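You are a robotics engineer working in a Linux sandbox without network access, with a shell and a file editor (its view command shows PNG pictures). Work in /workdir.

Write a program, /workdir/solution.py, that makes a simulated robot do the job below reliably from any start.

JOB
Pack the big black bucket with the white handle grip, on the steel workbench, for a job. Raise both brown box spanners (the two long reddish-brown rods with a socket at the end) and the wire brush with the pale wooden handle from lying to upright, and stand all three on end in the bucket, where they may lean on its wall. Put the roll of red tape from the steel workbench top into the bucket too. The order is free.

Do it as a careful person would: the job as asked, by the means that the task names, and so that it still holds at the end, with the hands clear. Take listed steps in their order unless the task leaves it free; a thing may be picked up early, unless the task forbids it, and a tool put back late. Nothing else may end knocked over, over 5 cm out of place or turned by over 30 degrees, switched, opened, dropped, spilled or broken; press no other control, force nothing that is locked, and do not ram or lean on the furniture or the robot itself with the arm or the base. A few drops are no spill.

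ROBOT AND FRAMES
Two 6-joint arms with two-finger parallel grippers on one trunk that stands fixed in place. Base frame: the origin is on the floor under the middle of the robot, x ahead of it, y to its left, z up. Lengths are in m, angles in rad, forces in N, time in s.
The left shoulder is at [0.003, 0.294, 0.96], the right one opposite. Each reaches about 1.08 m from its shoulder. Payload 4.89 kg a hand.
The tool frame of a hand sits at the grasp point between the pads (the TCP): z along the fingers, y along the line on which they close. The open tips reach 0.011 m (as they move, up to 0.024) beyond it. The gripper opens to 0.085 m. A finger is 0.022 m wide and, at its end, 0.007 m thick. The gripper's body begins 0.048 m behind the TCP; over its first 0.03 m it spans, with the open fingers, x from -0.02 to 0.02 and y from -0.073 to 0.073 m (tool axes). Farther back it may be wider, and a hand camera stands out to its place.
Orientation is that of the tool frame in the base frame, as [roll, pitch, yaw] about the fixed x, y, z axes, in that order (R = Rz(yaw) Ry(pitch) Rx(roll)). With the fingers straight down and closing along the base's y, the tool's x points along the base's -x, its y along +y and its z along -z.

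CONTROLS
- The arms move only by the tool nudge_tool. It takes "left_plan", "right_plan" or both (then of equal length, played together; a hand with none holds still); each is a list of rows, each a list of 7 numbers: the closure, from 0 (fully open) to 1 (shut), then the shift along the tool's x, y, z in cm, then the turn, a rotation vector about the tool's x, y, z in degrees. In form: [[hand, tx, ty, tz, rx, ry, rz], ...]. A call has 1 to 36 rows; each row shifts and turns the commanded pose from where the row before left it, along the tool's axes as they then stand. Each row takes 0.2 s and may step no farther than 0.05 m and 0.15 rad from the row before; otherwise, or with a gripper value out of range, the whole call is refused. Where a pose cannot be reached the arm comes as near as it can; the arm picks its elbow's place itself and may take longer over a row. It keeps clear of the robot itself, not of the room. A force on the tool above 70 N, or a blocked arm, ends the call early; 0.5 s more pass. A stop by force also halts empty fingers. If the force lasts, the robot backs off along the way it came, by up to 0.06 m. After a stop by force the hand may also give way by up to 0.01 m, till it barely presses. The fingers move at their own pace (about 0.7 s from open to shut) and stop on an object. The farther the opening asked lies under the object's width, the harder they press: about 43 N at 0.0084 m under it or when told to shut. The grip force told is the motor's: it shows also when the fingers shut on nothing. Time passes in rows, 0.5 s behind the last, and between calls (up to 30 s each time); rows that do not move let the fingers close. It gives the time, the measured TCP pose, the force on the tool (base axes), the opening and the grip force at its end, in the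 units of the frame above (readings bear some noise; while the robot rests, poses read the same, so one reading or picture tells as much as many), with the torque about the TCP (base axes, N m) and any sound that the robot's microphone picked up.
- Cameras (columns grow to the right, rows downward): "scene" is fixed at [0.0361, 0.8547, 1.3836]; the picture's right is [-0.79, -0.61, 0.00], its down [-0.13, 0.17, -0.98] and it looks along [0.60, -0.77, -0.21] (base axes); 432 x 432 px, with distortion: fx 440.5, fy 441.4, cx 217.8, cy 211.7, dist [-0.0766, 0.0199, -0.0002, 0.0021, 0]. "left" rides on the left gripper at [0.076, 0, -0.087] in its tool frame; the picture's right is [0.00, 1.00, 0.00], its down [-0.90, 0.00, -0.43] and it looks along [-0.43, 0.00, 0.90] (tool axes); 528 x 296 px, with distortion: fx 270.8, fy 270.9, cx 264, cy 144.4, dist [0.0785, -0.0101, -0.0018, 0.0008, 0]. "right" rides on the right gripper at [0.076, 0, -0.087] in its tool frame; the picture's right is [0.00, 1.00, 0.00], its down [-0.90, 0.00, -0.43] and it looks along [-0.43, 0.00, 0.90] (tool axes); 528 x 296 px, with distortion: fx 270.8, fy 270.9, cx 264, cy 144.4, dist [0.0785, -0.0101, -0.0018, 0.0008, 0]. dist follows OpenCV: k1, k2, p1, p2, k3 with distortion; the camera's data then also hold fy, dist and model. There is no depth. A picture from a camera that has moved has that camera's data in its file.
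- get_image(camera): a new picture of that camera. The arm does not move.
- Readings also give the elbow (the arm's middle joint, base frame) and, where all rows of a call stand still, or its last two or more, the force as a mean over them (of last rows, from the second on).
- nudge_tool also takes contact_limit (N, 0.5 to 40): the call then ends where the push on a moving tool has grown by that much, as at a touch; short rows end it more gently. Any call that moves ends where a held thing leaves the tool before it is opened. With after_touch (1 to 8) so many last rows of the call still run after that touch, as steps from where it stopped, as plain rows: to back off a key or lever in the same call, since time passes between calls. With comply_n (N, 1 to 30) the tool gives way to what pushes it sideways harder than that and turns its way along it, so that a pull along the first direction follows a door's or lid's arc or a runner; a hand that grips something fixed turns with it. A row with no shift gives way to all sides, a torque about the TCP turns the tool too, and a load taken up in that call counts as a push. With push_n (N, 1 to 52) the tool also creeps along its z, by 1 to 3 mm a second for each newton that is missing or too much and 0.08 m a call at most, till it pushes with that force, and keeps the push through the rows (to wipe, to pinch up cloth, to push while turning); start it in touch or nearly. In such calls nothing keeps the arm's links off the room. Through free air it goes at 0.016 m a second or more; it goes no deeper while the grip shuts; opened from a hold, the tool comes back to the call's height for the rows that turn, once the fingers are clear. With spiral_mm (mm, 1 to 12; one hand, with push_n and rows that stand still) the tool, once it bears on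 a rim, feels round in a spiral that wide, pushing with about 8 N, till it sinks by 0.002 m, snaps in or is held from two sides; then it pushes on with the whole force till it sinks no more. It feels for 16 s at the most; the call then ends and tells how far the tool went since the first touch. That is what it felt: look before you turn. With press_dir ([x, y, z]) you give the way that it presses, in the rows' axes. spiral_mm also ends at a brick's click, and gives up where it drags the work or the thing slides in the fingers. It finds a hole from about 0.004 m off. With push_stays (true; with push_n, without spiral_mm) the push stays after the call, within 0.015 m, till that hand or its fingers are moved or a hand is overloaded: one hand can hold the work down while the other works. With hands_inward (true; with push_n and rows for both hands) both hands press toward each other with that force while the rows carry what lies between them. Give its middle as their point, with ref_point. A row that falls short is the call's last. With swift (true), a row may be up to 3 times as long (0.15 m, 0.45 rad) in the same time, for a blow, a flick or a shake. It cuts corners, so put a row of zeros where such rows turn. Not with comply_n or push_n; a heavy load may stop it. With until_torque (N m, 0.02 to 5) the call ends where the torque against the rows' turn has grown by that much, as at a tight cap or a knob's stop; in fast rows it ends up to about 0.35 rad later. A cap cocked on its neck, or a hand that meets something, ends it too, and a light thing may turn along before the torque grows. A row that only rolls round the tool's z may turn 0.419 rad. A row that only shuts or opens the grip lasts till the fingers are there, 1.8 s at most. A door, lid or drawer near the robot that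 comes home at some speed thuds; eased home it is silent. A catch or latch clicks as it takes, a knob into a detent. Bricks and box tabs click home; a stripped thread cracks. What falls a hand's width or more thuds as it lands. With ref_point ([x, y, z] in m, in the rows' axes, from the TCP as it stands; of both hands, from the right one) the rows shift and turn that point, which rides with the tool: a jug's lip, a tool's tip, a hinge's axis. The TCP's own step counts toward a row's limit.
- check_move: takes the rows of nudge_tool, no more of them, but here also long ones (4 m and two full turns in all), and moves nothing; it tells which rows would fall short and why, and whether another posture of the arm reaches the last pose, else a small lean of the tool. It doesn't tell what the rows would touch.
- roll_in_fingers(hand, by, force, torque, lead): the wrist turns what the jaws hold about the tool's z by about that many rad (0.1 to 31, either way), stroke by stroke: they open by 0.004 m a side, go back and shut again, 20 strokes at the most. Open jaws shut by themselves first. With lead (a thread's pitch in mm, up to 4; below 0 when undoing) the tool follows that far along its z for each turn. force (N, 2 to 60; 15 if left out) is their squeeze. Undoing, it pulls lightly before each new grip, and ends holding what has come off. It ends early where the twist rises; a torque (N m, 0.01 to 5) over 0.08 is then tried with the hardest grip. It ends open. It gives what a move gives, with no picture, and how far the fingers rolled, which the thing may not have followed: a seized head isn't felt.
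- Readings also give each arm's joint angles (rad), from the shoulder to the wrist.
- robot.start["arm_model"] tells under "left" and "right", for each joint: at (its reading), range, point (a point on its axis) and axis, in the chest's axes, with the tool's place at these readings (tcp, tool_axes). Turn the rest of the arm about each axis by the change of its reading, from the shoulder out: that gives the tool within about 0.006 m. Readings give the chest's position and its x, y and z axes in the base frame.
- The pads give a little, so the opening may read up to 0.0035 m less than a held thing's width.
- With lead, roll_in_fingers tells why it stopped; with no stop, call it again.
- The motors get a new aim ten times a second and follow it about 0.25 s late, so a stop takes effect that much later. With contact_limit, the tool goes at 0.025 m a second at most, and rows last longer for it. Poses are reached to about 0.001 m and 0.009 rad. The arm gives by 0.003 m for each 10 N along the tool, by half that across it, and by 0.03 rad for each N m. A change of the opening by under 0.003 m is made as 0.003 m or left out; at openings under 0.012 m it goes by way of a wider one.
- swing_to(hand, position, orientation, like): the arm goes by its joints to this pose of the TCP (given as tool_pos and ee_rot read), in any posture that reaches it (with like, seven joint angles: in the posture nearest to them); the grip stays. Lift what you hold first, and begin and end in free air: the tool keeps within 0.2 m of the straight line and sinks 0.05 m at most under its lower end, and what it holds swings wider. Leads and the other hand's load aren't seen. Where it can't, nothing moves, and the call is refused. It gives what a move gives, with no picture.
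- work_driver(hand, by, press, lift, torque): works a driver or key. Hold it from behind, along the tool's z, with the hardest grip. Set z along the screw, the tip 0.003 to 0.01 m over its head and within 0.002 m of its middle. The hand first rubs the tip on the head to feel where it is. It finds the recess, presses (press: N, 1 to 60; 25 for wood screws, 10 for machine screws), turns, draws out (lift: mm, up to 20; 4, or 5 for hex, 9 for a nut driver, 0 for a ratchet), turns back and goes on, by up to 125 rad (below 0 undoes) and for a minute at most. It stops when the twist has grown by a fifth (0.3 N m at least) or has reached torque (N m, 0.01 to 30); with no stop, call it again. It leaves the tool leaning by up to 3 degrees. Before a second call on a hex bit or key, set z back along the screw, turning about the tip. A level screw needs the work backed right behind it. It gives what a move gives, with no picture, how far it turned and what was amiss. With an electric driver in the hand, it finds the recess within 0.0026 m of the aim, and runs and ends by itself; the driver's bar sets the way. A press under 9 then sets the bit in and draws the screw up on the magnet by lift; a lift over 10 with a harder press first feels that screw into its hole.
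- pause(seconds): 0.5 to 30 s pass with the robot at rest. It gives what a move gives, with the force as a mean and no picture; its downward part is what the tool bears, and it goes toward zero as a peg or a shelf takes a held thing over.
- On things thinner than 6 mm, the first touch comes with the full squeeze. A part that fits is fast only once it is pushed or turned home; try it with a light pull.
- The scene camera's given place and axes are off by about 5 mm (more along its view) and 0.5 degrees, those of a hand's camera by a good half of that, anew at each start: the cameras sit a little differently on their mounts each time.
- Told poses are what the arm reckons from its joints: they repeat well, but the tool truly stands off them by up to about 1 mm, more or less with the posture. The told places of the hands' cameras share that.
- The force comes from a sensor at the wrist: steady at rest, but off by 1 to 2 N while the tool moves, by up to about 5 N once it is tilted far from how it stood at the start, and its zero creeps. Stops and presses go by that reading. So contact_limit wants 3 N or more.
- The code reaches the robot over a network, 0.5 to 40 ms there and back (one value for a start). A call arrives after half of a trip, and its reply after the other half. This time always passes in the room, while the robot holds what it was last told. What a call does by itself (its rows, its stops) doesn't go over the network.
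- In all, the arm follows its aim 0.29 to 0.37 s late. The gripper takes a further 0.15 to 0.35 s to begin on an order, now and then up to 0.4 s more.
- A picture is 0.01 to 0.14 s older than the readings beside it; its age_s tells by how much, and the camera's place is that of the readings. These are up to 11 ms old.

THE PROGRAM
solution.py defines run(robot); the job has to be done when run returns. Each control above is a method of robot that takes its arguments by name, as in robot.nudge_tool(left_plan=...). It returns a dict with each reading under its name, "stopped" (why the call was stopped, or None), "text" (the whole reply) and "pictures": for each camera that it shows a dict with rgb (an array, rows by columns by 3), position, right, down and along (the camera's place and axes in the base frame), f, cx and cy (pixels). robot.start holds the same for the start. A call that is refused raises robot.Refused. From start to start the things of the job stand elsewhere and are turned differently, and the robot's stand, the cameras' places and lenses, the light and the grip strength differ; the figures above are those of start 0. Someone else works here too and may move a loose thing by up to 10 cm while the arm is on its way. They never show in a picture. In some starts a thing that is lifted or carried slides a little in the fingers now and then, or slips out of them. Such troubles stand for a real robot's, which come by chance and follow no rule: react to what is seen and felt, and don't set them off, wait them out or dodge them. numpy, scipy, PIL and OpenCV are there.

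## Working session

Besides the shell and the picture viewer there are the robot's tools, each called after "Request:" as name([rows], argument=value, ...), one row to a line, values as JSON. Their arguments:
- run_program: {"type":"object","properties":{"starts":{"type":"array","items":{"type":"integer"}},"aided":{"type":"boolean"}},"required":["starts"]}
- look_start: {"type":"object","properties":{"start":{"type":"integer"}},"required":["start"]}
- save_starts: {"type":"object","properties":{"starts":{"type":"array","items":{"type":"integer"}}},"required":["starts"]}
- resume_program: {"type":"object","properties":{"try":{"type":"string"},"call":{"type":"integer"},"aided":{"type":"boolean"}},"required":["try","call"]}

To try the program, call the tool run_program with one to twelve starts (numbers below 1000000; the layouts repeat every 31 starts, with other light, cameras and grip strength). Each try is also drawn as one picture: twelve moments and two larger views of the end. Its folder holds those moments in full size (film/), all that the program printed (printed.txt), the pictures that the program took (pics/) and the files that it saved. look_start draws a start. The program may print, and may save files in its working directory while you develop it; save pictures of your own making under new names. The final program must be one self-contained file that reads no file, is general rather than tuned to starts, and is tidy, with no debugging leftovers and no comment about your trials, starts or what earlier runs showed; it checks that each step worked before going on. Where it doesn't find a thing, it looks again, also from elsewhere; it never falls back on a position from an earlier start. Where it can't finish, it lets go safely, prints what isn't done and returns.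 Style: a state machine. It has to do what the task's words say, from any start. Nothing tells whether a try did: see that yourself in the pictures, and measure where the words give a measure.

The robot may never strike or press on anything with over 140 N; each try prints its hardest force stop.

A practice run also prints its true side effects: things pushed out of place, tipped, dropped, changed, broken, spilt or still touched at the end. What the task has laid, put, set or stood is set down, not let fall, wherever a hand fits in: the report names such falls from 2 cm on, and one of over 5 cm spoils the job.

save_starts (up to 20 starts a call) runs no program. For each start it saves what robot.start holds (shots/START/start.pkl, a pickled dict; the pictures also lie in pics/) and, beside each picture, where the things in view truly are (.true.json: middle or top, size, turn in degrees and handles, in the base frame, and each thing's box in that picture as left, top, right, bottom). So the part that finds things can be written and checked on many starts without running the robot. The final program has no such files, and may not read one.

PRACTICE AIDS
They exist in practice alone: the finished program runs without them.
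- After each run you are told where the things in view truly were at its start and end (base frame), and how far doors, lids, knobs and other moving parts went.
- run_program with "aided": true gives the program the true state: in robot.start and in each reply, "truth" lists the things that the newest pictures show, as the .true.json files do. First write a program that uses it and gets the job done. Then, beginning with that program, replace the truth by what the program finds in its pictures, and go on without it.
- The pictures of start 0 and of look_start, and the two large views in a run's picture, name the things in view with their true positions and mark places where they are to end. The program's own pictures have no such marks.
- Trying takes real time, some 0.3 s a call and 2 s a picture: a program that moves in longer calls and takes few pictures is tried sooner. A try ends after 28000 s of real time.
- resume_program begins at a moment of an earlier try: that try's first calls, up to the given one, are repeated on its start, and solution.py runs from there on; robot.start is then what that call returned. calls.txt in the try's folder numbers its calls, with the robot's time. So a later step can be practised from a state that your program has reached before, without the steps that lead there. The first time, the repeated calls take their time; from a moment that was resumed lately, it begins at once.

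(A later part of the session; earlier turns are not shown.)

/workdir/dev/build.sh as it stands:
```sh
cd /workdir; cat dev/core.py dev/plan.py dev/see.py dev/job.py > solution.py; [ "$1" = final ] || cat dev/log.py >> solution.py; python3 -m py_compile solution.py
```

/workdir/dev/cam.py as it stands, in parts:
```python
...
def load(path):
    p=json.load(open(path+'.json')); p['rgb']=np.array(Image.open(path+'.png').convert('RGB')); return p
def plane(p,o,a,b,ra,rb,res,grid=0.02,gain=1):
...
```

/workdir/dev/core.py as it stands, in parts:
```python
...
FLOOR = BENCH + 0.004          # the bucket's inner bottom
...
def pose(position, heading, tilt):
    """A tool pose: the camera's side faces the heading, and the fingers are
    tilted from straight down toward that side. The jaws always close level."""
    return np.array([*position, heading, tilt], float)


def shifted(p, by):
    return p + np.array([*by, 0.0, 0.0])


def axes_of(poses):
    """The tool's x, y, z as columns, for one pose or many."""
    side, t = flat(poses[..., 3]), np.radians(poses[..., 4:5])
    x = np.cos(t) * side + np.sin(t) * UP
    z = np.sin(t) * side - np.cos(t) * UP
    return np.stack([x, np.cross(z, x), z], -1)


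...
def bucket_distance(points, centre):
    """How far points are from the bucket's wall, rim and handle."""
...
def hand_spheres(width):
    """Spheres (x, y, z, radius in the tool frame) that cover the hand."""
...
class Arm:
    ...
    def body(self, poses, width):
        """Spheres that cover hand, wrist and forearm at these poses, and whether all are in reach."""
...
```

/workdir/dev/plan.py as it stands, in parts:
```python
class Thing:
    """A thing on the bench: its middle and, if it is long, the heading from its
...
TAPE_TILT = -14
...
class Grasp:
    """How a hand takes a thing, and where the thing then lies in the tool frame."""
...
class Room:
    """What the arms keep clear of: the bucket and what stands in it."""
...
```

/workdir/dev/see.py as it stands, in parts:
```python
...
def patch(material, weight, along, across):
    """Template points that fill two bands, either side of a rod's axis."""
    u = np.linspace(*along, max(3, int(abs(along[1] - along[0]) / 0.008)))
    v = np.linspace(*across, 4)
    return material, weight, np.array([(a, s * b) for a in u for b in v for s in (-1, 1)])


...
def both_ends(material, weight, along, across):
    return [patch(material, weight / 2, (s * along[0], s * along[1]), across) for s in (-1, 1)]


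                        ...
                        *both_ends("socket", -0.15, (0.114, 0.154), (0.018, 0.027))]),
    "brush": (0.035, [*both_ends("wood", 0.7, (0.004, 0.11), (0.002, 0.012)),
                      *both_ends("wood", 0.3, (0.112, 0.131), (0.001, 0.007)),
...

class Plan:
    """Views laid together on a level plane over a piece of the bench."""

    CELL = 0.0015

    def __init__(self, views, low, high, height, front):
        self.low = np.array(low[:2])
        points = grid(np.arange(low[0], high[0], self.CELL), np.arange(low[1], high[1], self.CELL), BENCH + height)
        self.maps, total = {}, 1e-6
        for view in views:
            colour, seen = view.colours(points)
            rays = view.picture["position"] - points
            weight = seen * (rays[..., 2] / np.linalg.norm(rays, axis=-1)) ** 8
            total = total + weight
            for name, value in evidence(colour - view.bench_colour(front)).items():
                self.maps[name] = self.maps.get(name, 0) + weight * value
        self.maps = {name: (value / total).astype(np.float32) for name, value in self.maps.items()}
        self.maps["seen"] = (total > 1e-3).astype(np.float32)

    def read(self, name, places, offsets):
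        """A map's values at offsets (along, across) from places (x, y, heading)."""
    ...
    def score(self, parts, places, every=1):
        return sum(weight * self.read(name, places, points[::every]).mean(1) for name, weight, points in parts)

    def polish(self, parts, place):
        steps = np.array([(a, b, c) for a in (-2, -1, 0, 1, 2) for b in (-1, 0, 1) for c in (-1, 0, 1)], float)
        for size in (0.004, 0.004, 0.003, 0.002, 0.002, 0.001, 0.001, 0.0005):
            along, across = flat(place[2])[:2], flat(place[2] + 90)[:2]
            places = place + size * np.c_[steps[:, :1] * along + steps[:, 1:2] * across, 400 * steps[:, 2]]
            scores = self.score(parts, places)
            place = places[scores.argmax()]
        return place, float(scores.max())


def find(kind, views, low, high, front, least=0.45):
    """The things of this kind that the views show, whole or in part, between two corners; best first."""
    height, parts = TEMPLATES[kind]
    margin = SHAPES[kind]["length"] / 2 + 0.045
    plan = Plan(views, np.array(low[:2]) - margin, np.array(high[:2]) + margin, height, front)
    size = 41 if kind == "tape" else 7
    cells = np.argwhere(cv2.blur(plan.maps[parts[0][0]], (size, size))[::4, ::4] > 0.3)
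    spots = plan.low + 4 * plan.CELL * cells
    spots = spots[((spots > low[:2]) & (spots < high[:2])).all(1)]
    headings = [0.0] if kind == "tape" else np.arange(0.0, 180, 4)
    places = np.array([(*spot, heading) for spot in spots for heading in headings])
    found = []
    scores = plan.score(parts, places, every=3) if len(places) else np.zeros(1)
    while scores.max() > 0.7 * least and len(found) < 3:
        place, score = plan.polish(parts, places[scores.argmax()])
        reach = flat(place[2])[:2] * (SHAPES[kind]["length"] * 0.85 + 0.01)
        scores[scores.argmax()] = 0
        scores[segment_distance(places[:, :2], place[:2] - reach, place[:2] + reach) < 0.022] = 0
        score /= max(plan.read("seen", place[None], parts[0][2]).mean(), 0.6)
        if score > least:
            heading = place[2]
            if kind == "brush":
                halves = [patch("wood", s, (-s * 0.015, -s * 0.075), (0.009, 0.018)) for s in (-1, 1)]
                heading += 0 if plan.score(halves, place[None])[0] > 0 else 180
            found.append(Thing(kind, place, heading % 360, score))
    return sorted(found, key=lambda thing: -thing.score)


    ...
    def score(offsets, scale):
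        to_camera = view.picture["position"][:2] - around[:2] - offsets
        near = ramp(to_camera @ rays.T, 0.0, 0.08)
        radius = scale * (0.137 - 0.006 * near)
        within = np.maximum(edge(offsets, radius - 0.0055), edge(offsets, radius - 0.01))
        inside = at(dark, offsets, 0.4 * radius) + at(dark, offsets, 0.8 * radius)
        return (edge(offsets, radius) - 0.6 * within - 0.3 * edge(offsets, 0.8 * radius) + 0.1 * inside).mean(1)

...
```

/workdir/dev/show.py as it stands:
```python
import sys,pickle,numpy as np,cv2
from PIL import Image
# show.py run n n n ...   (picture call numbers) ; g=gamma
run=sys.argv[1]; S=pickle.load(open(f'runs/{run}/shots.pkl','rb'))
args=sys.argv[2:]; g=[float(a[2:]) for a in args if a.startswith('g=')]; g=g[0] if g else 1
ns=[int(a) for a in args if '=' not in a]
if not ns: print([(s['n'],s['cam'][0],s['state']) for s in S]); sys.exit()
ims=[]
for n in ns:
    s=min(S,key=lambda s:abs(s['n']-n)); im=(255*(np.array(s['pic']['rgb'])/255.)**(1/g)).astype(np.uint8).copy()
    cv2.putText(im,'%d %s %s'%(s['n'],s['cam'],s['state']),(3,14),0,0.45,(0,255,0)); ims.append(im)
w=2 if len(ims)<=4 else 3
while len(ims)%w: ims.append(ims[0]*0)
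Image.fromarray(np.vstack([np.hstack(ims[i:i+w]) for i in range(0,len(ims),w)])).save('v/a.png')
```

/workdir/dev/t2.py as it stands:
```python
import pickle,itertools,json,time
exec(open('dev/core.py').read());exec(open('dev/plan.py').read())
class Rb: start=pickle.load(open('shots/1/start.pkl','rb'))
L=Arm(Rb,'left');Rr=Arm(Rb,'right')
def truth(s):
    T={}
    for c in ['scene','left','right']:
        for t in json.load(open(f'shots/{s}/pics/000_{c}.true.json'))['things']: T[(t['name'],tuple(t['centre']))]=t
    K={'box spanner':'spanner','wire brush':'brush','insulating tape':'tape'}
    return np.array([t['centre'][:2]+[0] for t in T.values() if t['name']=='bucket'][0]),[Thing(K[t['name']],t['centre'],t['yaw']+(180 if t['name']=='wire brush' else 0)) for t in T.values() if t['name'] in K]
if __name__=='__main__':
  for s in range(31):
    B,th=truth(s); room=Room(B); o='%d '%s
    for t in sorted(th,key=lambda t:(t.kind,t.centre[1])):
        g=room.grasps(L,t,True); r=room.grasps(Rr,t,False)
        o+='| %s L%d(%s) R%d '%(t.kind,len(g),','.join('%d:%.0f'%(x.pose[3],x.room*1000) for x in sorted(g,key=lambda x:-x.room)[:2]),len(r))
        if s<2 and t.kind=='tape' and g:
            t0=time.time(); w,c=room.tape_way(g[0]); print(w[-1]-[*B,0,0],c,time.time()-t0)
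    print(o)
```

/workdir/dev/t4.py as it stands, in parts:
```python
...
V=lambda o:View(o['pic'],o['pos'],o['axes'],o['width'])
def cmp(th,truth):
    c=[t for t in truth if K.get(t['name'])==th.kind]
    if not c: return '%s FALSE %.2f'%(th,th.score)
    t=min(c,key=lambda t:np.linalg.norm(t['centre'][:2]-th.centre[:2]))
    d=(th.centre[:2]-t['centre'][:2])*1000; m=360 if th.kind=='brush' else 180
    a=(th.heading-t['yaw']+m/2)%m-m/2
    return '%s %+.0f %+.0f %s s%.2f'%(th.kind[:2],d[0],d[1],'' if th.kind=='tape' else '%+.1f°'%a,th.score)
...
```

View /workdir/v/a.png

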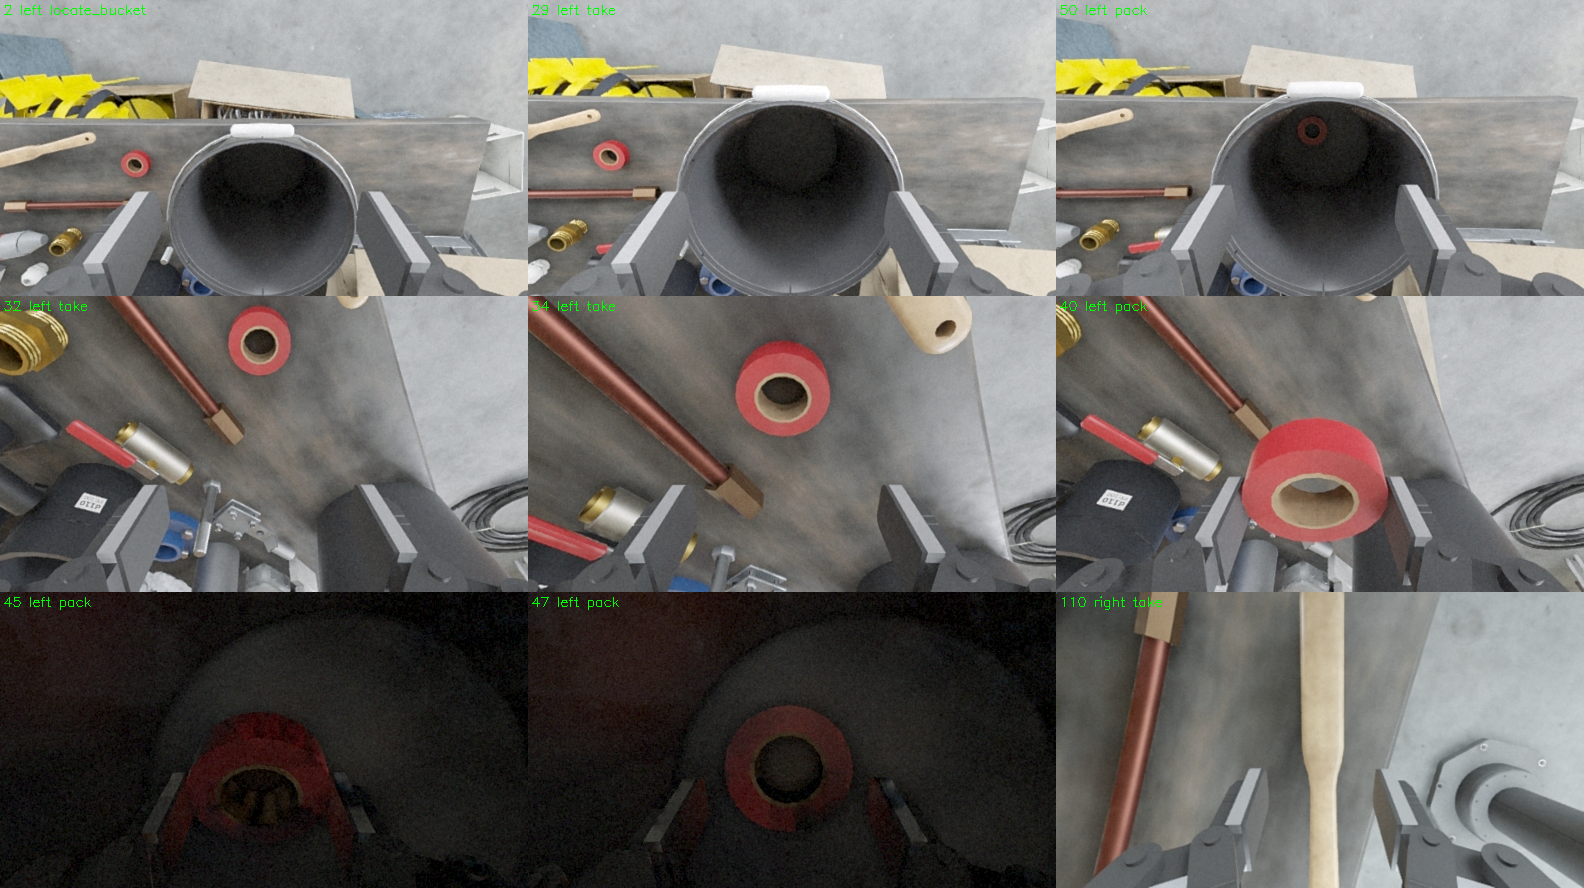

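```bash
cd /workdir; cat > dev/t7.py <<'E'
import sys;sys.path.insert(0,'dev')
from t2 import *
from scipy.optimize import minimize
for B in ([.66,.31,0],[.76,.36,0],[.76,.31,0],[.66,.41,0],[.76,.41,0]):
  B=np.array(B); room=Room(B); g=Grasp(L,Thing('tape',B+[0,-.38,0]),240,TAPE_TILT,0)
  def end(v):
    dx,dy,h,t=v; slope=np.radians(t-g.pose[4]); level=FLOOR+0.029*np.sin(slope)+0.0095*np.cos(slope)
    e=pose([B[0]+dx,B[1]+dy,level],h,t); return shifted(e,-axes_of(e)@g.centre)
  def f(v,show=False):
    e=end(v); c,r,ok=L.body(e[None],0.07); d=(bucket_distance(c,B)-r)[0]
    if show: print([(i,np.round(c[0,i]-B,3).tolist(),round(d[i],4)) for i in np.argsort(d)[:5]])
    return -d.min()
  res=[]
  for h in (120,150,180,210,240):
   for t in (10,20,30):
    r=minimize(lambda v:f(v*[.01,.01,10,3]),np.array([-2,-2,h/10,t/3]),method='Nelder-Mead',options=dict(initial_simplex=np.array([-2,-2,h/10,t/3])+np.vstack([np.zeros(4),np.eye(4)])))
    res.append((r.fun,r.x*[.01,.01,10,3]))
  res.sort(key=lambda r:r[0]); print(B,[(round(-a,4),np.round(b,3).tolist()) for a,b in res[:9:4]]); f(res[0][1],1)
print(len(hand_spheres(.07)))
E
python3 dev/t7.py
```

```text
[0.66 0.31 0.  ] [(np.float64(0.006), [-0.032, -0.015, 148.324, 20.406]), (np.float64(0.0056), [-0.032, -0.011, 142.618, 20.429]), (np.float64(-0.0003), [-0.043, 0.01, 183.539, 23.887])]
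[(np.int64(27), [-0.037, 0.089, 1.15], np.float64(0.006)), (np.int64(13), [-0.03, -0.079, 0.96], np.float64(0.006)), (np.int64(8), [0.054, -0.068, 1.138], np.float64(0.006)), (np.int64(7), [0.048, -0.064, 1.119], np.float64(0.006)), (np.int64(12), [-0.04, -0.07, 0.926], np.float64(0.009))]
[0.76 0.36 0.  ] [(np.float64(0.006), [-0.03, -0.017, 152.825, 20.406]), (np.float64(0.0059), [-0.029, -0.018, 153.98, 20.189]), (np.float64(-0.0003), [-0.025, -0.012, 185.31, 23.888])]
[(np.int64(27), [-0.044, 0.085, 1.15], np.float64(0.006)), (np.int64(8), [0.059, -0.063, 1.138], np.float64(0.006)), (np.int64(7), [0.053, -0.06, 1.119], np.float64(0.006)), (np.int64(13), [-0.024, -0.081, 0.96], np.float64(0.006)), (np.int64(12), [-0.034, -0.073, 0.926], np.float64(0.009))]
[0.76 0.31 0.  ] [(np.float64(0.006), [-0.031, -0.015, 149.09, 20.405]), (np.float64(0.0059), [-0.032, -0.014, 147.308, 20.404]), (np.float64(-0.0003), [-0.037, 0.012, 183.116, 23.888])]
[(np.int64(8), [0.055, -0.067, 1.138], np.float64(0.006)), (np.int64(27), [-0.038, 0.088, 1.15], np.float64(0.006)), (np.int64(7), [0.049, -0.064, 1.119], np.float64(0.006)), (np.int64(13), [-0.029, -0.079, 0.96], np.float64(0.006)), (np.int64(12), [-0.039, -0.07, 0.926], np.float64(0.009))]
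[0.66 0.41 0.  ] [(np.float64(0.006), [-0.029, -0.02, 157.899, 20.405]), (np.float64(0.0058), [-0.028, -0.019, 155.539, 19.998]), (np.float64(-0.0003), [-0.045, 0.002, 193.191, 23.887])]
[(np.int64(7), [0.058, -0.055, 1.119], np.float64(0.006)), (np.int64(27), [-0.052, 0.081, 1.15], np.float64(0.006)), (np.int64(13), [-0.017, -0.083, 0.96], np.float64(0.006)), (np.int64(8), [0.065, -0.058, 1.138], np.float64(0.006)), (np.int64(12), [-0.027, -0.076, 0.926], np.float64(0.009))]
[0.76 0.41 0.  ] [(np.float64(0.006), [-0.029, -0.02, 157.438, 20.407]), (np.float64(0.0059), [-0.029, -0.019, 155.976, 20.401]), (np.float64(-0.0003), [-0.043, -0.019, 189.203, 23.887])]
[(np.int64(8), [0.064, -0.058, 1.138], np.float64(0.006)), (np.int64(13), [-0.018, -0.083, 0.96], np.float64(0.006)), (np.int64(27), [-0.05, 0.082, 1.15], np.float64(0.006)), (np.int64(7), [0.058, -0.056, 1.119], np.float64(0.006)), (np.int64(12), [-0.028, -0.075, 0.926], np.float64(0.009))]
19
```

```bash
cd /workdir; python3 -c "
from PIL import Image
im=Image.open('runs/008_start0/film/04_70s.png'); print(im.size); im.crop((0,150,300,380)).resize((1200,920),Image.LANCZOS).save('v/b.png')"
```

```text
(640, 400)
```

View /workdir/v/b.png

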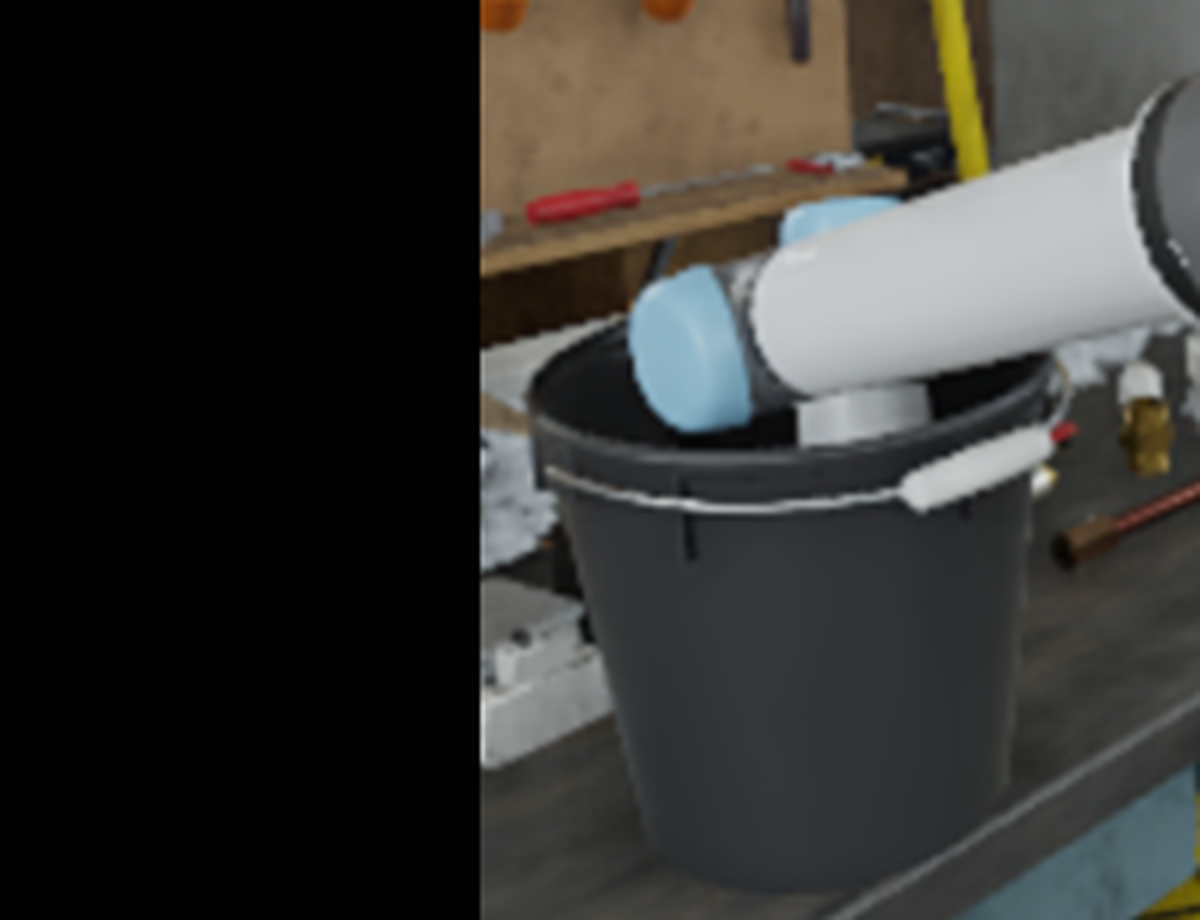

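```bash
cd /workdir; cat > dev/t8.py <<'E'
import sys;sys.path.insert(0,'dev')
from cam import *; import pickle
S=pickle.load(open('runs/008_start0/shots.pkl','rb'))
ims=[]
for n in (108,110):
  s=[s for s in S if s['n']==n][0]; t=[t for t in s['truth'] if t['name']=='wire brush'][0]
  a=np.radians(t['yaw']); u=np.array([np.cos(a),np.sin(a),0]); v=np.array([-u[1],u[0],0])
  ims.append(plane(s['pic'],[*t['centre'][:2],0.889],u,v,(-.16,.16),(-.03,.03),0.00025,0.01))
Image.fromarray(np.vstack(ims)).save('v/a.png')
E
python3 dev/t8.py
```

```text
(no output)
```

View /workdir/v/a.png

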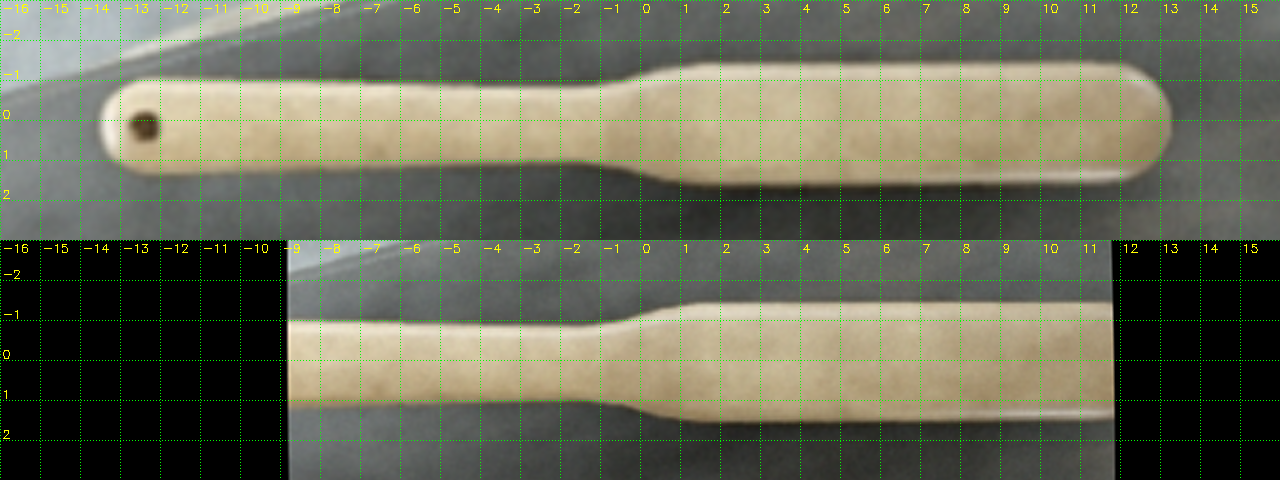

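```bash
cd /workdir; python3 - <<'E'
s=open('dev/see.py').read()
a=s.index('    "brush": (0.035'); b=s.index('}\n\n\nclass Plan')
s=s[:a]+'''    "brush": (0.037, [patch("wood", 0.2, (-0.115, -0.006), (0.002, 0.008)),
                      patch("wood", 0.25, (-0.115, -0.006), (0.0095, 0.014)),
                      patch("wood", -0.45, (-0.125, -0.006), (0.0165, 0.028)),
                      patch("wood", 0.3, (0.006, 0.115), (0.002, 0.009)),
                      patch("wood", -0.45, (0.006, 0.125), (0.012, 0.022)),
                      *both_ends("wood", 0.25, (0.117, 0.131), (0.001, 0.006)),
                      *both_ends("wood", -0.35, (0.135, 0.154), (0.001, 0.007))]),
'''+s[b:]
s=s.replace('''    headings = [0.0] if kind == "tape" else np.arange(0.0, 180, 4)
''','''    headings = np.arange(0.0, {"tape": 1, "spanner": 180, "brush": 360}[kind], 4)
''')
s=s.replace('''        score /= max(plan.read("seen", place[None], parts[0][2]).mean(), 0.6)
        if score > least:
            heading = place[2]
            if kind == "brush":
                halves = [patch("wood", s, (-s * 0.015, -s * 0.075), (0.009, 0.018)) for s in (-1, 1)]
                heading += 0 if plan.score(halves, place[None])[0] > 0 else 180
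            found.append(Thing(kind, place, heading % 360, score))
''','''        seen = plan.score([("seen", weight, points) for _, weight, points in parts if weight > 0], place[None])[0]
        score /= max(seen, 0.6)
        if score > least:
            found.append(Thing(kind, place, place[2] % 360, score))
''')
open('dev/see.py','w').write(s)
s=open('dev/t4.py').read()
s=s.replace("a=(th.heading-t['yaw']+m/2)%m-m/2","a=(th.heading+180-t['yaw']+m/2)%m-m/2")
open('dev/t4.py','w').write(s)
E
python3 dev/t4.py; python3 - <<'E'
import sys;sys.path.insert(0,'dev')
from t4 import *
S=pickle.load(open('runs/008_start0/shots.pkl','rb'))
for s in S:
    if s['n'] in (108,110):
        for k in ('brush','spanner'): print(s['n'],[cmp(t,s['truth']) for t in find(k,[V(s)],[.6,-.27],[.9,0],.66)])
E
```

```text
0/ B +1 -4 s0.50 | | ta -0 +0  s0.70 | br -4 +1 -0.4° s0.89 | sp -3 -1 +0.0° s0.79; sp -2 +1 +0.0° s0.73 1.2 0.7
10 B +4 +1 s0.54 | | ta -3 -0  s0.64 | br -5 -0 -0.2° s0.83 | sp -2 -2 +0.6° s0.86; sp -3 +1 +0.0° s0.76 1.1 0.6
12 B -5 -1 s0.58 | | ta -2 +0  s0.70 | br -2 -1 +1.4° s0.80 | sp -1 -3 +0.0° s0.75; sp -2 +3 +0.0° s0.75 1.1 0.7
14 B -1 +3 s0.56 | | ta +1 +2  s0.68 | br -1 +4 -0.4° s0.87 | sp -2 +0 -0.6° s0.81; sp -2 +0 +0.0° s0.74 1.1 0.7
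17 B -4 +2 s0.49 | | ta +1 -3  s0.71 | br -2 -4 +1.2° s0.73 | sp -1 -4 +0.0° s0.82; sp -1 +0 -0.2° s0.80 1.1 0.6
2/ B -4 +3 s0.63 | | ta -1 -2  s0.75 | br -3 -3 +0.6° s0.88 | sp -2 -2 +0.2° s0.84; sp -3 +4 +0.0° s0.84 1.1 0.6
23 B -0 +2 s0.55 | | ta +1 -4  s0.72 | br -4 -0 -0.2° s0.88 | sp -2 -4 +0.2° s0.81; sp -3 -3 +0.4° s0.76 1.1 0.7
27 B -2 +3 s0.62 | | ta +5 -1  s0.74 | br +4 -5 +0.2° s0.88 | sp +2 +2 +0.0° s0.83; sp +4 +2 +0.2° s0.83 1.0 0.6
29 B +1 +2 s0.54 | | ta -2 -4  s0.70 | br -2 -5 -0.6° s0.82 | sp -2 -0 +1.0° s0.76; sp -3 -4 +0.0° s0.70 1.1 0.7
3/ B -1 -2 s0.60 | | ta -0 -1  s0.63 | br -4 -1 -0.4° s0.80 | sp -3 -3 +0.4° s0.83; sp -3 -1 +0.2° s0.76 1.1 0.6
5/ B -3 +7 s0.54 | | ta +0 -1  s0.72 | br -4 -1 +0.4° s0.83 | sp -4 +4 -0.2° s0.82; sp -3 +1 -0.6° s0.75 1.1 0.6
9/ B -1 -2 s0.56 | | ta -1 +0  s0.65 | br -2 -2 +0.0° s0.81 | sp -3 +2 +0.6° s0.82; sp -3 +1 +0.4° s0.81 1.1 0.6
108 ['br -0 +2 -0.2° s0.88']
108 ['sp +2 -4 -0.2° s0.94']
110 ['br -4 +13 -0.2° s0.90']
110 ['sp +2 +0 -0.2° s0.80']
```

```bash
cd /workdir; python3 - <<'E'
s=open('dev/see.py').read()
s=s.replace('''    def polish(self, parts, place):
''','''    def polish(self, parts, place):
        """The best fit near a place. What is out of sight counts as if it fitted well."""
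        hidden = [("hidden", 0.9 * weight, points) for _, weight, points in parts if weight > 0]
''')
s=s.replace('''            scores = self.score(parts, places)
            place = places[scores.argmax()]
        return place, float(scores.max())
''','''            place = places[self.score(parts + hidden, places).argmax()]
        seen = 1 - self.score(hidden, place[None])[0] / 0.9
        return place, float(self.score(parts, place[None])[0] / max(seen, 0.6))
''')
s=s.replace('''self.maps["seen"] = (total > 1e-3).astype(np.float32)''','''self.maps["hidden"] = (total < 1e-5).astype(np.float32)''')
s=s.replace('''        seen = plan.score([("seen", weight, points) for _, weight, points in parts if weight > 0], place[None])[0]
        score /= max(seen, 0.6)
''','')
open('dev/see.py','w').write(s)
E
python3 dev/t4.py | head -4; python3 - <<'E'
import sys;sys.path.insert(0,'dev')
from t4 import *
S=pickle.load(open('runs/008_start0/shots.pkl','rb'))
for s in S:
    if s['n'] in (108,110):
        for k in ('brush','spanner'): print(s['n'],[cmp(t,s['truth']) for t in find(k,[V(s)],[.6,-.27],[.9,0],.66)])
E
sh dev/build.sh
```

```text
0/ B +1 -4 s0.50 | | ta -0 +0  s0.70 | br -4 +1 -0.4° s0.89 | sp -3 -1 +0.0° s0.79; sp -2 +1 +0.0° s0.73 1.2 0.7
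10 B +4 +1 s0.54 | | ta -3 -0  s0.64 | br -5 -0 -0.2° s0.83 | sp -2 -2 +0.6° s0.86; sp -3 +1 +0.0° s0.76 1.0 0.6
12 B -5 -1 s0.58 | | ta -2 +0  s0.70 | br -2 -1 +1.4° s0.80 | sp -1 -3 +0.0° s0.75; sp -2 +3 +0.0° s0.75 1.0 0.6
14 B -1 +3 s0.56 | | ta +1 +2  s0.68 | br -1 +4 -0.4° s0.87 | sp -2 +0 -0.6° s0.81; sp -2 +0 +0.0° s0.74 1.1 0.6
108 ['br -0 +2 -0.2° s0.88']
108 ['sp +2 -4 -0.2° s0.94']
110 ['br +1 -5 -0.2° s0.92']
110 ['sp +2 +2 -0.2° s0.80']
```

Request:
run_program(starts=[0], aided=true)

```text
start 0: the program ran to its end; ended at 483 s after 291 calls; force stops 0; side effects: wire brush on the floor; hoist bucket was pushed out of place; picture: runs/009_start0/film.png
truly, at the start (base frame, m): box spanner middle [0.853, -0.445, 0.865], turned -89.0 degrees; bucket middle [0.76, 0.36, 0.982], turned -90.0 degrees; box spanner middle [0.86, -0.085, 0.865], turned -90.0 degrees; wire brush middle [0.718, -0.137, 0.87], turned -75.0 degrees; insulating tape middle [0.756, 0.062, 0.859], turned 81.0 degrees; bucket handle middle [0.627, 0.36, 1.088], turned to 93.0 degrees (shut 93.0, open -93.0)
truly, at the end (base frame, m): box spanner middle [0.742, 0.407, 1.005], turned -155.0 degrees; bucket middle [0.737, 0.567, 0.982], turned -75.0 degrees; box spanner middle [0.783, -0.049, 0.865], turned -125.0 degrees; wire brush middle [0.315, 0.679, 0.018], turned -97.0 degrees; ball valve lever middle [0.967, -0.008, 0.904], turned to 0.0 degrees (shut 0.0, open 90.0); brass nipple middle [0.95, -0.12, 0.88], turned -90.0 degrees; ball valve middle [0.96, 0.04, 0.87], turned -82.0 degrees; hex bolt middle [0.95, 0.14, 0.905], turned -90.0 degrees; industrial plug middle [0.956, -0.235, 0.878], turned -80.0 degrees; tapping saddle middle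 [1.084, -0.059, 0.915], turned -10.0 degrees; earthing clamp middle [0.96, 0.22, 0.864], turned -70.0 degrees; fusion coupler middle [1.105, 0.062, 0.914], turned -60.0 degrees; cable gland middle [1.05, -0.22, 0.872], turned -90.0 degrees; right workbench drawer middle [0.877, -0.22, 0.705], slid to 0.0 (shut 0.0, open 0.36)
truly, parts that move: bucket handle turns from 93 (shut) to -93 (open) degrees: 93 at the start, 93 to 93 on the way, 93 at the end; bench vice jaw slides from 0 (shut) to 80 (open) mm: 60 at the start, 60 to 60 on the way, 60 at the end; ball valve lever turns from 0 (shut) to 90 (open) degrees: 0 at the start, 0 to 0 on the way, 0 at the end; right workbench drawer slides from 0 (shut) to 360 (open) mm: 0 at the start, 0 to 0 on the way, 0 at the end; left workbench drawer slides from 0 (shut) to 360 (open) mm: 0 at the start, 0 to 0 on the way, 0 at the end; carton flap turns from -90 (shut) to 172 (open) degrees: 115.6 at the start, 20 to 115.6 on the way, 115.6 at the end; bench vice screw turns from 0 (shut) to 4800 (open) degrees: 3600 at the start, 3600 to 3600 on the way, 3600 at the end; carton flap turns from -90 (shut) to 172 (open) degrees: 115.6 at the start, 115.6 to 115.6 on the way, 115.6 at the end
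  0.712  -0.564   1.24  180.      6.   ] room 0.604 1
[246 404s] travel right [  0.712  -0.324   1.24  180.      6.   ] room 0.383 1
[248 407s] travel right [  0.667  -0.117   1.24  180.      6.   ] room 0.205 1
[250 409s] things ['spanner at (0.784, -0.047) 55 s0.78']
[250 409s] choose
[250 409s] take
[250 409s] travel right [  0.36  -0.56   1.3  180.     0.  ] room 0.205 1
[251 413s] travel left [  0.62    0.239   1.32  180.      8.   ] room 0.129 1
[253 415s] bucket [0.7356 0.3399 0.    ] 0.14388758484394007
[254 416s] travel left [ 0.737 -0.045  1.069 54.8   40.   ] room 0.092 2
[256 422s] refind ['spanner at (0.786, -0.040) 55 s0.85']
[258 423s] refind ['spanner at (0.811, -0.005) 55 s0.82']
Setback: the spanner at (0.786, -0.040) has moved
[259 424s] survey
[259 424s] travel left [  0.42   0.45   1.36 180.     0.  ] room 0.067 1
[260 429s] travel right [  0.712  -0.46    1.24  180.      6.   ] room 0.604 1
[262 432s] travel right [  0.712  -0.22    1.24  180.      6.   ] room 0.383 1
[264 434s] travel right [  0.629  -0.045   1.24  180.      6.   ] room 0.239 1
[266 436s] things ['spanner at (0.785, -0.047) 55 s0.80']
[266 436s] choose
[266 436s] take
[266 436s] travel right [  0.36  -0.56   1.3  180.     0.  ] room 0.239 1
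[267 440s] travel left [  0.626   0.34    1.32  180.      8.   ] room 0.123 1
[269 443s] bucket [0.7327 0.3628 0.    ] 0.16422012499943078
[270 445s] travel left [ 0.737 -0.044  1.069 55.    40.   ] room 0.078 2
[272 450s] refind ['spanner at (0.786, -0.040) 55 s0.85']
[274 451s] refind ['spanner at (0.810, -0.006) 55 s0.82']
Setback: the spanner at (0.786, -0.040) has moved
[275 453s] survey
[275 453s] travel left [  0.42   0.45   1.36 180.     0.  ] room 0.079 1
[276 458s] travel right [  0.712  -0.437   1.24  180.      6.   ] room 0.604 1
[278 460s] travel right [  0.703  -0.2     1.24  180.      6.   ] room 0.386 1
[280 462s] travel right [  0.622  -0.03    1.24  180.      6.   ] room 0.247 1
[282 464s] things ['spanner at (0.782, -0.050) 55 s0.80']
[282 464s] choose
[282 464s] take
[282 464s] travel right [  0.36  -0.56   1.3  180.     0.  ] room 0.247 1
[283 468s] travel left [  0.623   0.363   1.32  180.      8.   ] room 0.123 1
[285 471s] bucket [0.7185 0.2606 0.    ] 0.18196228355124738
[286 473s] travel left [ 0.735 -0.047  1.069 54.8   40.   ] room 0.096 3
[288 480s] refind ['spanner at (0.786, -0.040) 55 s0.85']
[290 481s] refind ['spanner at (0.810, -0.006) 55 s0.82']
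Setback: the spanner at (0.786, -0.040) has moved
```

```bash
cd /workdir; sed -n '/^\[50 /,$p' runs/009_start0/printed.txt | grep -v 'travel right.*1.24 ' | cut -c1-190 | head -90
```

```text
[50 75s] bucket [0.7543 0.352  0.    ] 0.38550164257902947
[50 75s] survey
[50 75s] travel left [  0.42   0.45   1.36 180.     0.  ] room 0.189 1
[57 86s] things ['brush at (0.715, -0.136) 104 s0.89', 'spanner at (0.852, -0.446) 91 s0.82', 'spanner at (0.860, -0.083) 90 s0.77']
[57 86s] choose
[57 86s] relay rating 0.102 ('brush at (0.762, 0.072)', 250, array([ 0.762,  0.072,  0.891, 70.   , 20.   ]))
[57 86s] take
[58 88s] travel right [  0.715  -0.136   1.081 284.4    20.   ] room 0.237 1
[60 92s] refind ['brush at (0.718, -0.135) 105 s0.89']
[62 94s] refind ['brush at (0.719, -0.141) 105 s0.92']
[64 97s] down [ 0.     -0.0003  0.0004  0.1164 -0.0038] None
[65 99s] width 0.03
[66 101s] lifted 0.03 None [-1.0, 0.1, -1.5] [0.01, -0.11, 0.03]
[66 101s] lay_down
[67 102s] travel right [ 0.762  0.072  1.081 70.    20.   ] room 0.001 3
      T 69 brush [0.76, 0.068, 0.909] yaw 70.0 tilt 4 [0.878, 0.939]
      in hand off [-10.  -1.  12.] along -5 tilt 4 expected 0
[70 112s] laid [ 0.0005 -0.0008  0.0032 -0.0102  0.2827] stopped in row 5 (right hand): the force on the tool changed by as much as was asked; the commanded pose now lies on the row's line, 
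      T 73 brush [0.761, 0.067, 0.87] yaw 70.0 tilt 0 [0.85, 0.89]
[73 116s] refind ['brush at (0.759, 0.063) 250 s0.76']
[73 116s] take
[73 116s] travel right [  0.36  -0.56   1.3  180.     0.  ] room 0.099 1
[74 120s] travel left [  0.644   0.352   1.32  180.      8.   ] room 0.189 1
[76 122s] bucket [0.7561 0.3571 0.    ] 0.36176674267625586
[77 124s] travel left [ 0.742  0.016  1.081 70.    40.   ] room 0.061 2
[79 129s] refind ['brush at (0.756, 0.064) 250 s0.93']
[81 130s] refind ['brush at (0.756, 0.061) 250 s0.88']
[83 134s] down [-0.0002 -0.0002 -0.0003 -0.2026  0.1071] None
[84 135s] width 0.0204
[85 137s] lifted 0.0204 None [1.0, 1.0, -2.5] [-0.08, 0.12, 0.03]
[85 137s] pack
[86 138s] way [  0.832   0.377   1.037 195.    -36.   ] room 0.014
      T 87 brush [0.758, 0.067, 1.06] yaw 70.0 tilt 0 [1.04, 1.081]
      in hand off [-3.  1. 15.] along 7 tilt 0 expected 0
[87 138s] travel left [  0.721   0.358   1.353 195.    -46.   ] room -0.014 3
      in hand off [-3.  1. 15.] along 7 tilt 0 expected 0
[90 145s] set [-0.0317 -0.0087  0.0963  0.2128 -4.7953] stopped in row 2 (left hand): the force on the tool changed by as much as was asked; the commanded pose now lies on the row's line, as
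      T 91 bucket [0.744, 0.512, 0.982] yaw -78.0 tilt 0 [0.85, 1.115]
      T 91 brush [0.811, 0.372, 1.074] yaw -169.0 tilt 81 [0.939, 1.208]
      T 91 tape [0.711, 0.48, 0.863] yaw -1.0 tilt 0 [0.854, 0.873]
      in hand off [-3. -0. 14.] along 7 tilt 81 expected 81
      T 93 bucket [0.737, 0.525, 0.982] yaw -78.0 tilt 0 [0.85, 1.115]
      T 93 brush [0.618, 0.36, 0.828] yaw 14.0 tilt 91 [0.695, 0.961]
      T 93 tape [0.704, 0.494, 0.863] yaw 0.0 tilt 0 [0.854, 0.873]
   ~~ call 94 ['heard: thud, thud']
[95 150s] travel left [  0.646   0.357   1.32  180.      8.   ] room 0.105 1
      T 97 brush [0.315, 0.679, 0.018] yaw -97.0 tilt 178 [-0.005, 0.041]
[97 152s] bucket [0.7492 0.2537 0.    ] 0.18848886785340552
[97 152s] survey
[97 152s] travel left [  0.42   0.45   1.36 180.     0.  ] room 0.171 1
[104 163s] things ['spanner at (0.852, -0.448) 91 s0.83', 'spanner at (0.860, -0.081) 90 s0.78']
[104 163s] choose
[104 163s] relay rating 0.100 ('spanner at (0.747, -0.356)', 105, array([  0.747,  -0.356,   0.879, 105.   ,  20.   ]))
[104 163s] take
[105 165s] travel right [ 0.852 -0.448  1.069 91.    20.   ] room 0.213 1
[107 169s] refind ['spanner at (0.854, -0.446) 91 s0.83']
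[109 170s] refind ['spanner at (0.854, -0.439) 91 s0.90']
[111 174s] down [-0.     -0.0002  0.0002  0.197  -0.5194] None
[112 176s] width 0.0184
[113 178s] lifted 0.0184 None [-0.1, 0.2, -4.9] [-0.07, -0.01, -0.07]
[113 178s] lay_down
[114 179s] travel right [  0.747  -0.356   1.069 105.     20.   ] room 0.290 1
      T 117 spanner [0.749, -0.362, 0.905] yaw -75.0 tilt 1 [0.888, 0.922]
      in hand off [-5.  0. -2.] along -6 tilt 1 expected 0
[118 185s] laid [ 0.0003  0.0001  0.     -0.0993 -0.2903] stopped in row 5 (right hand): the force on the tool changed by as much as was asked; the commanded pose now lies on the row's line,
      T 121 spanner [0.749, -0.362, 0.865] yaw -75.0 tilt 0 [0.849, 0.881]
[121 188s] refind ['spanner at (0.750, -0.365) 105 s0.78']
[121 188s] take
[121 188s] travel right [  0.36  -0.56   1.3  180.     0.  ] room 0.395 1
[122 192s] travel left [  0.62    0.259   1.32  180.      8.   ] room 0.183 1
[124 194s] bucket [0.7364 0.3457 0.    ] 0.1335170362860703
[125 196s] travel left [  0.716  -0.311   1.069 284.8    40.   ] room 0.147 2
[127 201s] refind ['spanner at (0.753, -0.362) 105 s0.84']
[129 202s] refind ['spanner at (0.752, -0.363) 105 s0.85']
[131 207s] down [-0.     -0.0002  0.0001 -0.0458 -0.0648] None
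[132 209s] width 0.0184
[133 211s] lifted 0.0184 None [-0.1, -2.2, -4.5] [0.33, 0.08, 0.02]
[133 211s] pack
[134 212s] way [  0.743   0.417   1.036 265.    -36.   ] room -0.032
      T 135 spanner [0.725, -0.332, 1.055] yaw -75.0 tilt 0 [1.039, 1.07]
      in hand off [-1.  0. -0.] along -1 tilt 0 expected 0
[135 212s] travel left [  0.696   0.344   1.351 265.    -46.   ] room 0.044 2
      T 137 spanner [0.7, 0.357, 1.324] yaw -95.0 tilt 86 [1.168, 1.48]
      in hand off [ 0. -1.  3.] along 2 tilt 86 expected 86
[139 222s] set [-0.0017 -0.0226  0.0697  0.0252 -3.4768] stopped in row 5 (left hand): the force on the tool changed by as much as was asked; the commanded pose now lies on the row's line, a
      T 140 spanner [0.742, 0.406, 1.076] yaw -95.0 tilt 80 [0.921, 1.231]
      T 140 bucket [0.738, 0.567, 0.982] yaw -73.0 tilt 0 [0.85, 1.115]
      T 140 tape [0.708, 0.532, 0.863] yaw 5.0 tilt 0 [0.854, 0.873]
      in hand off [ 0. -0.  3.] along 2 tilt 80 expected 79
      T 142 spanner [0.742, 0.407, 1.005] yaw -117.0 tilt 90 [0.85, 1.16]
```

View /workdir/runs/009_start0/film.png

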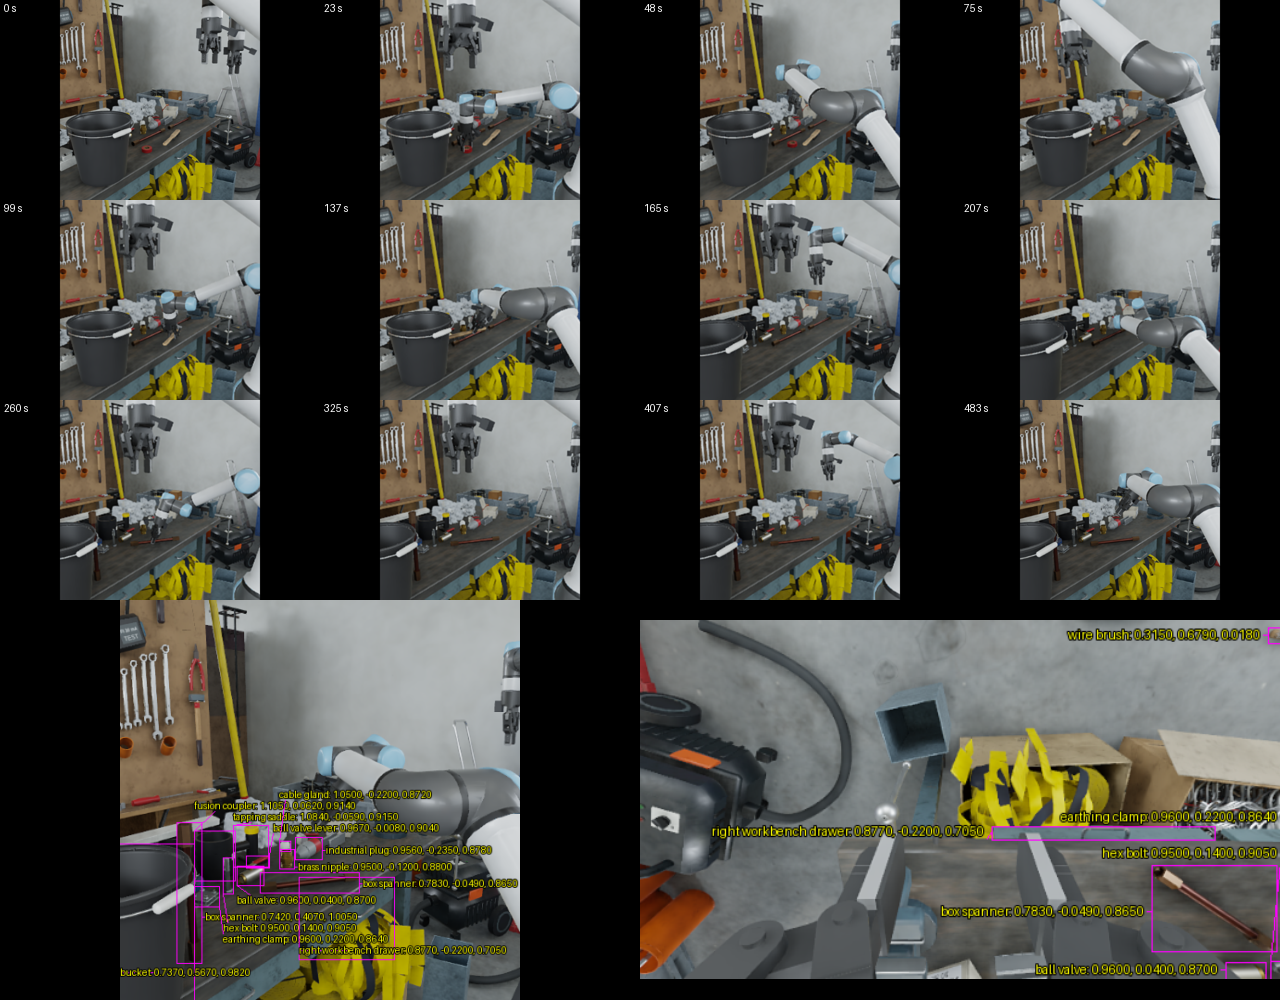

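```bash
cd /workdir; python3 dev/show.py 009_start0 81 87 107 109 129 135 137 256 258
```

```text
(no output)
```

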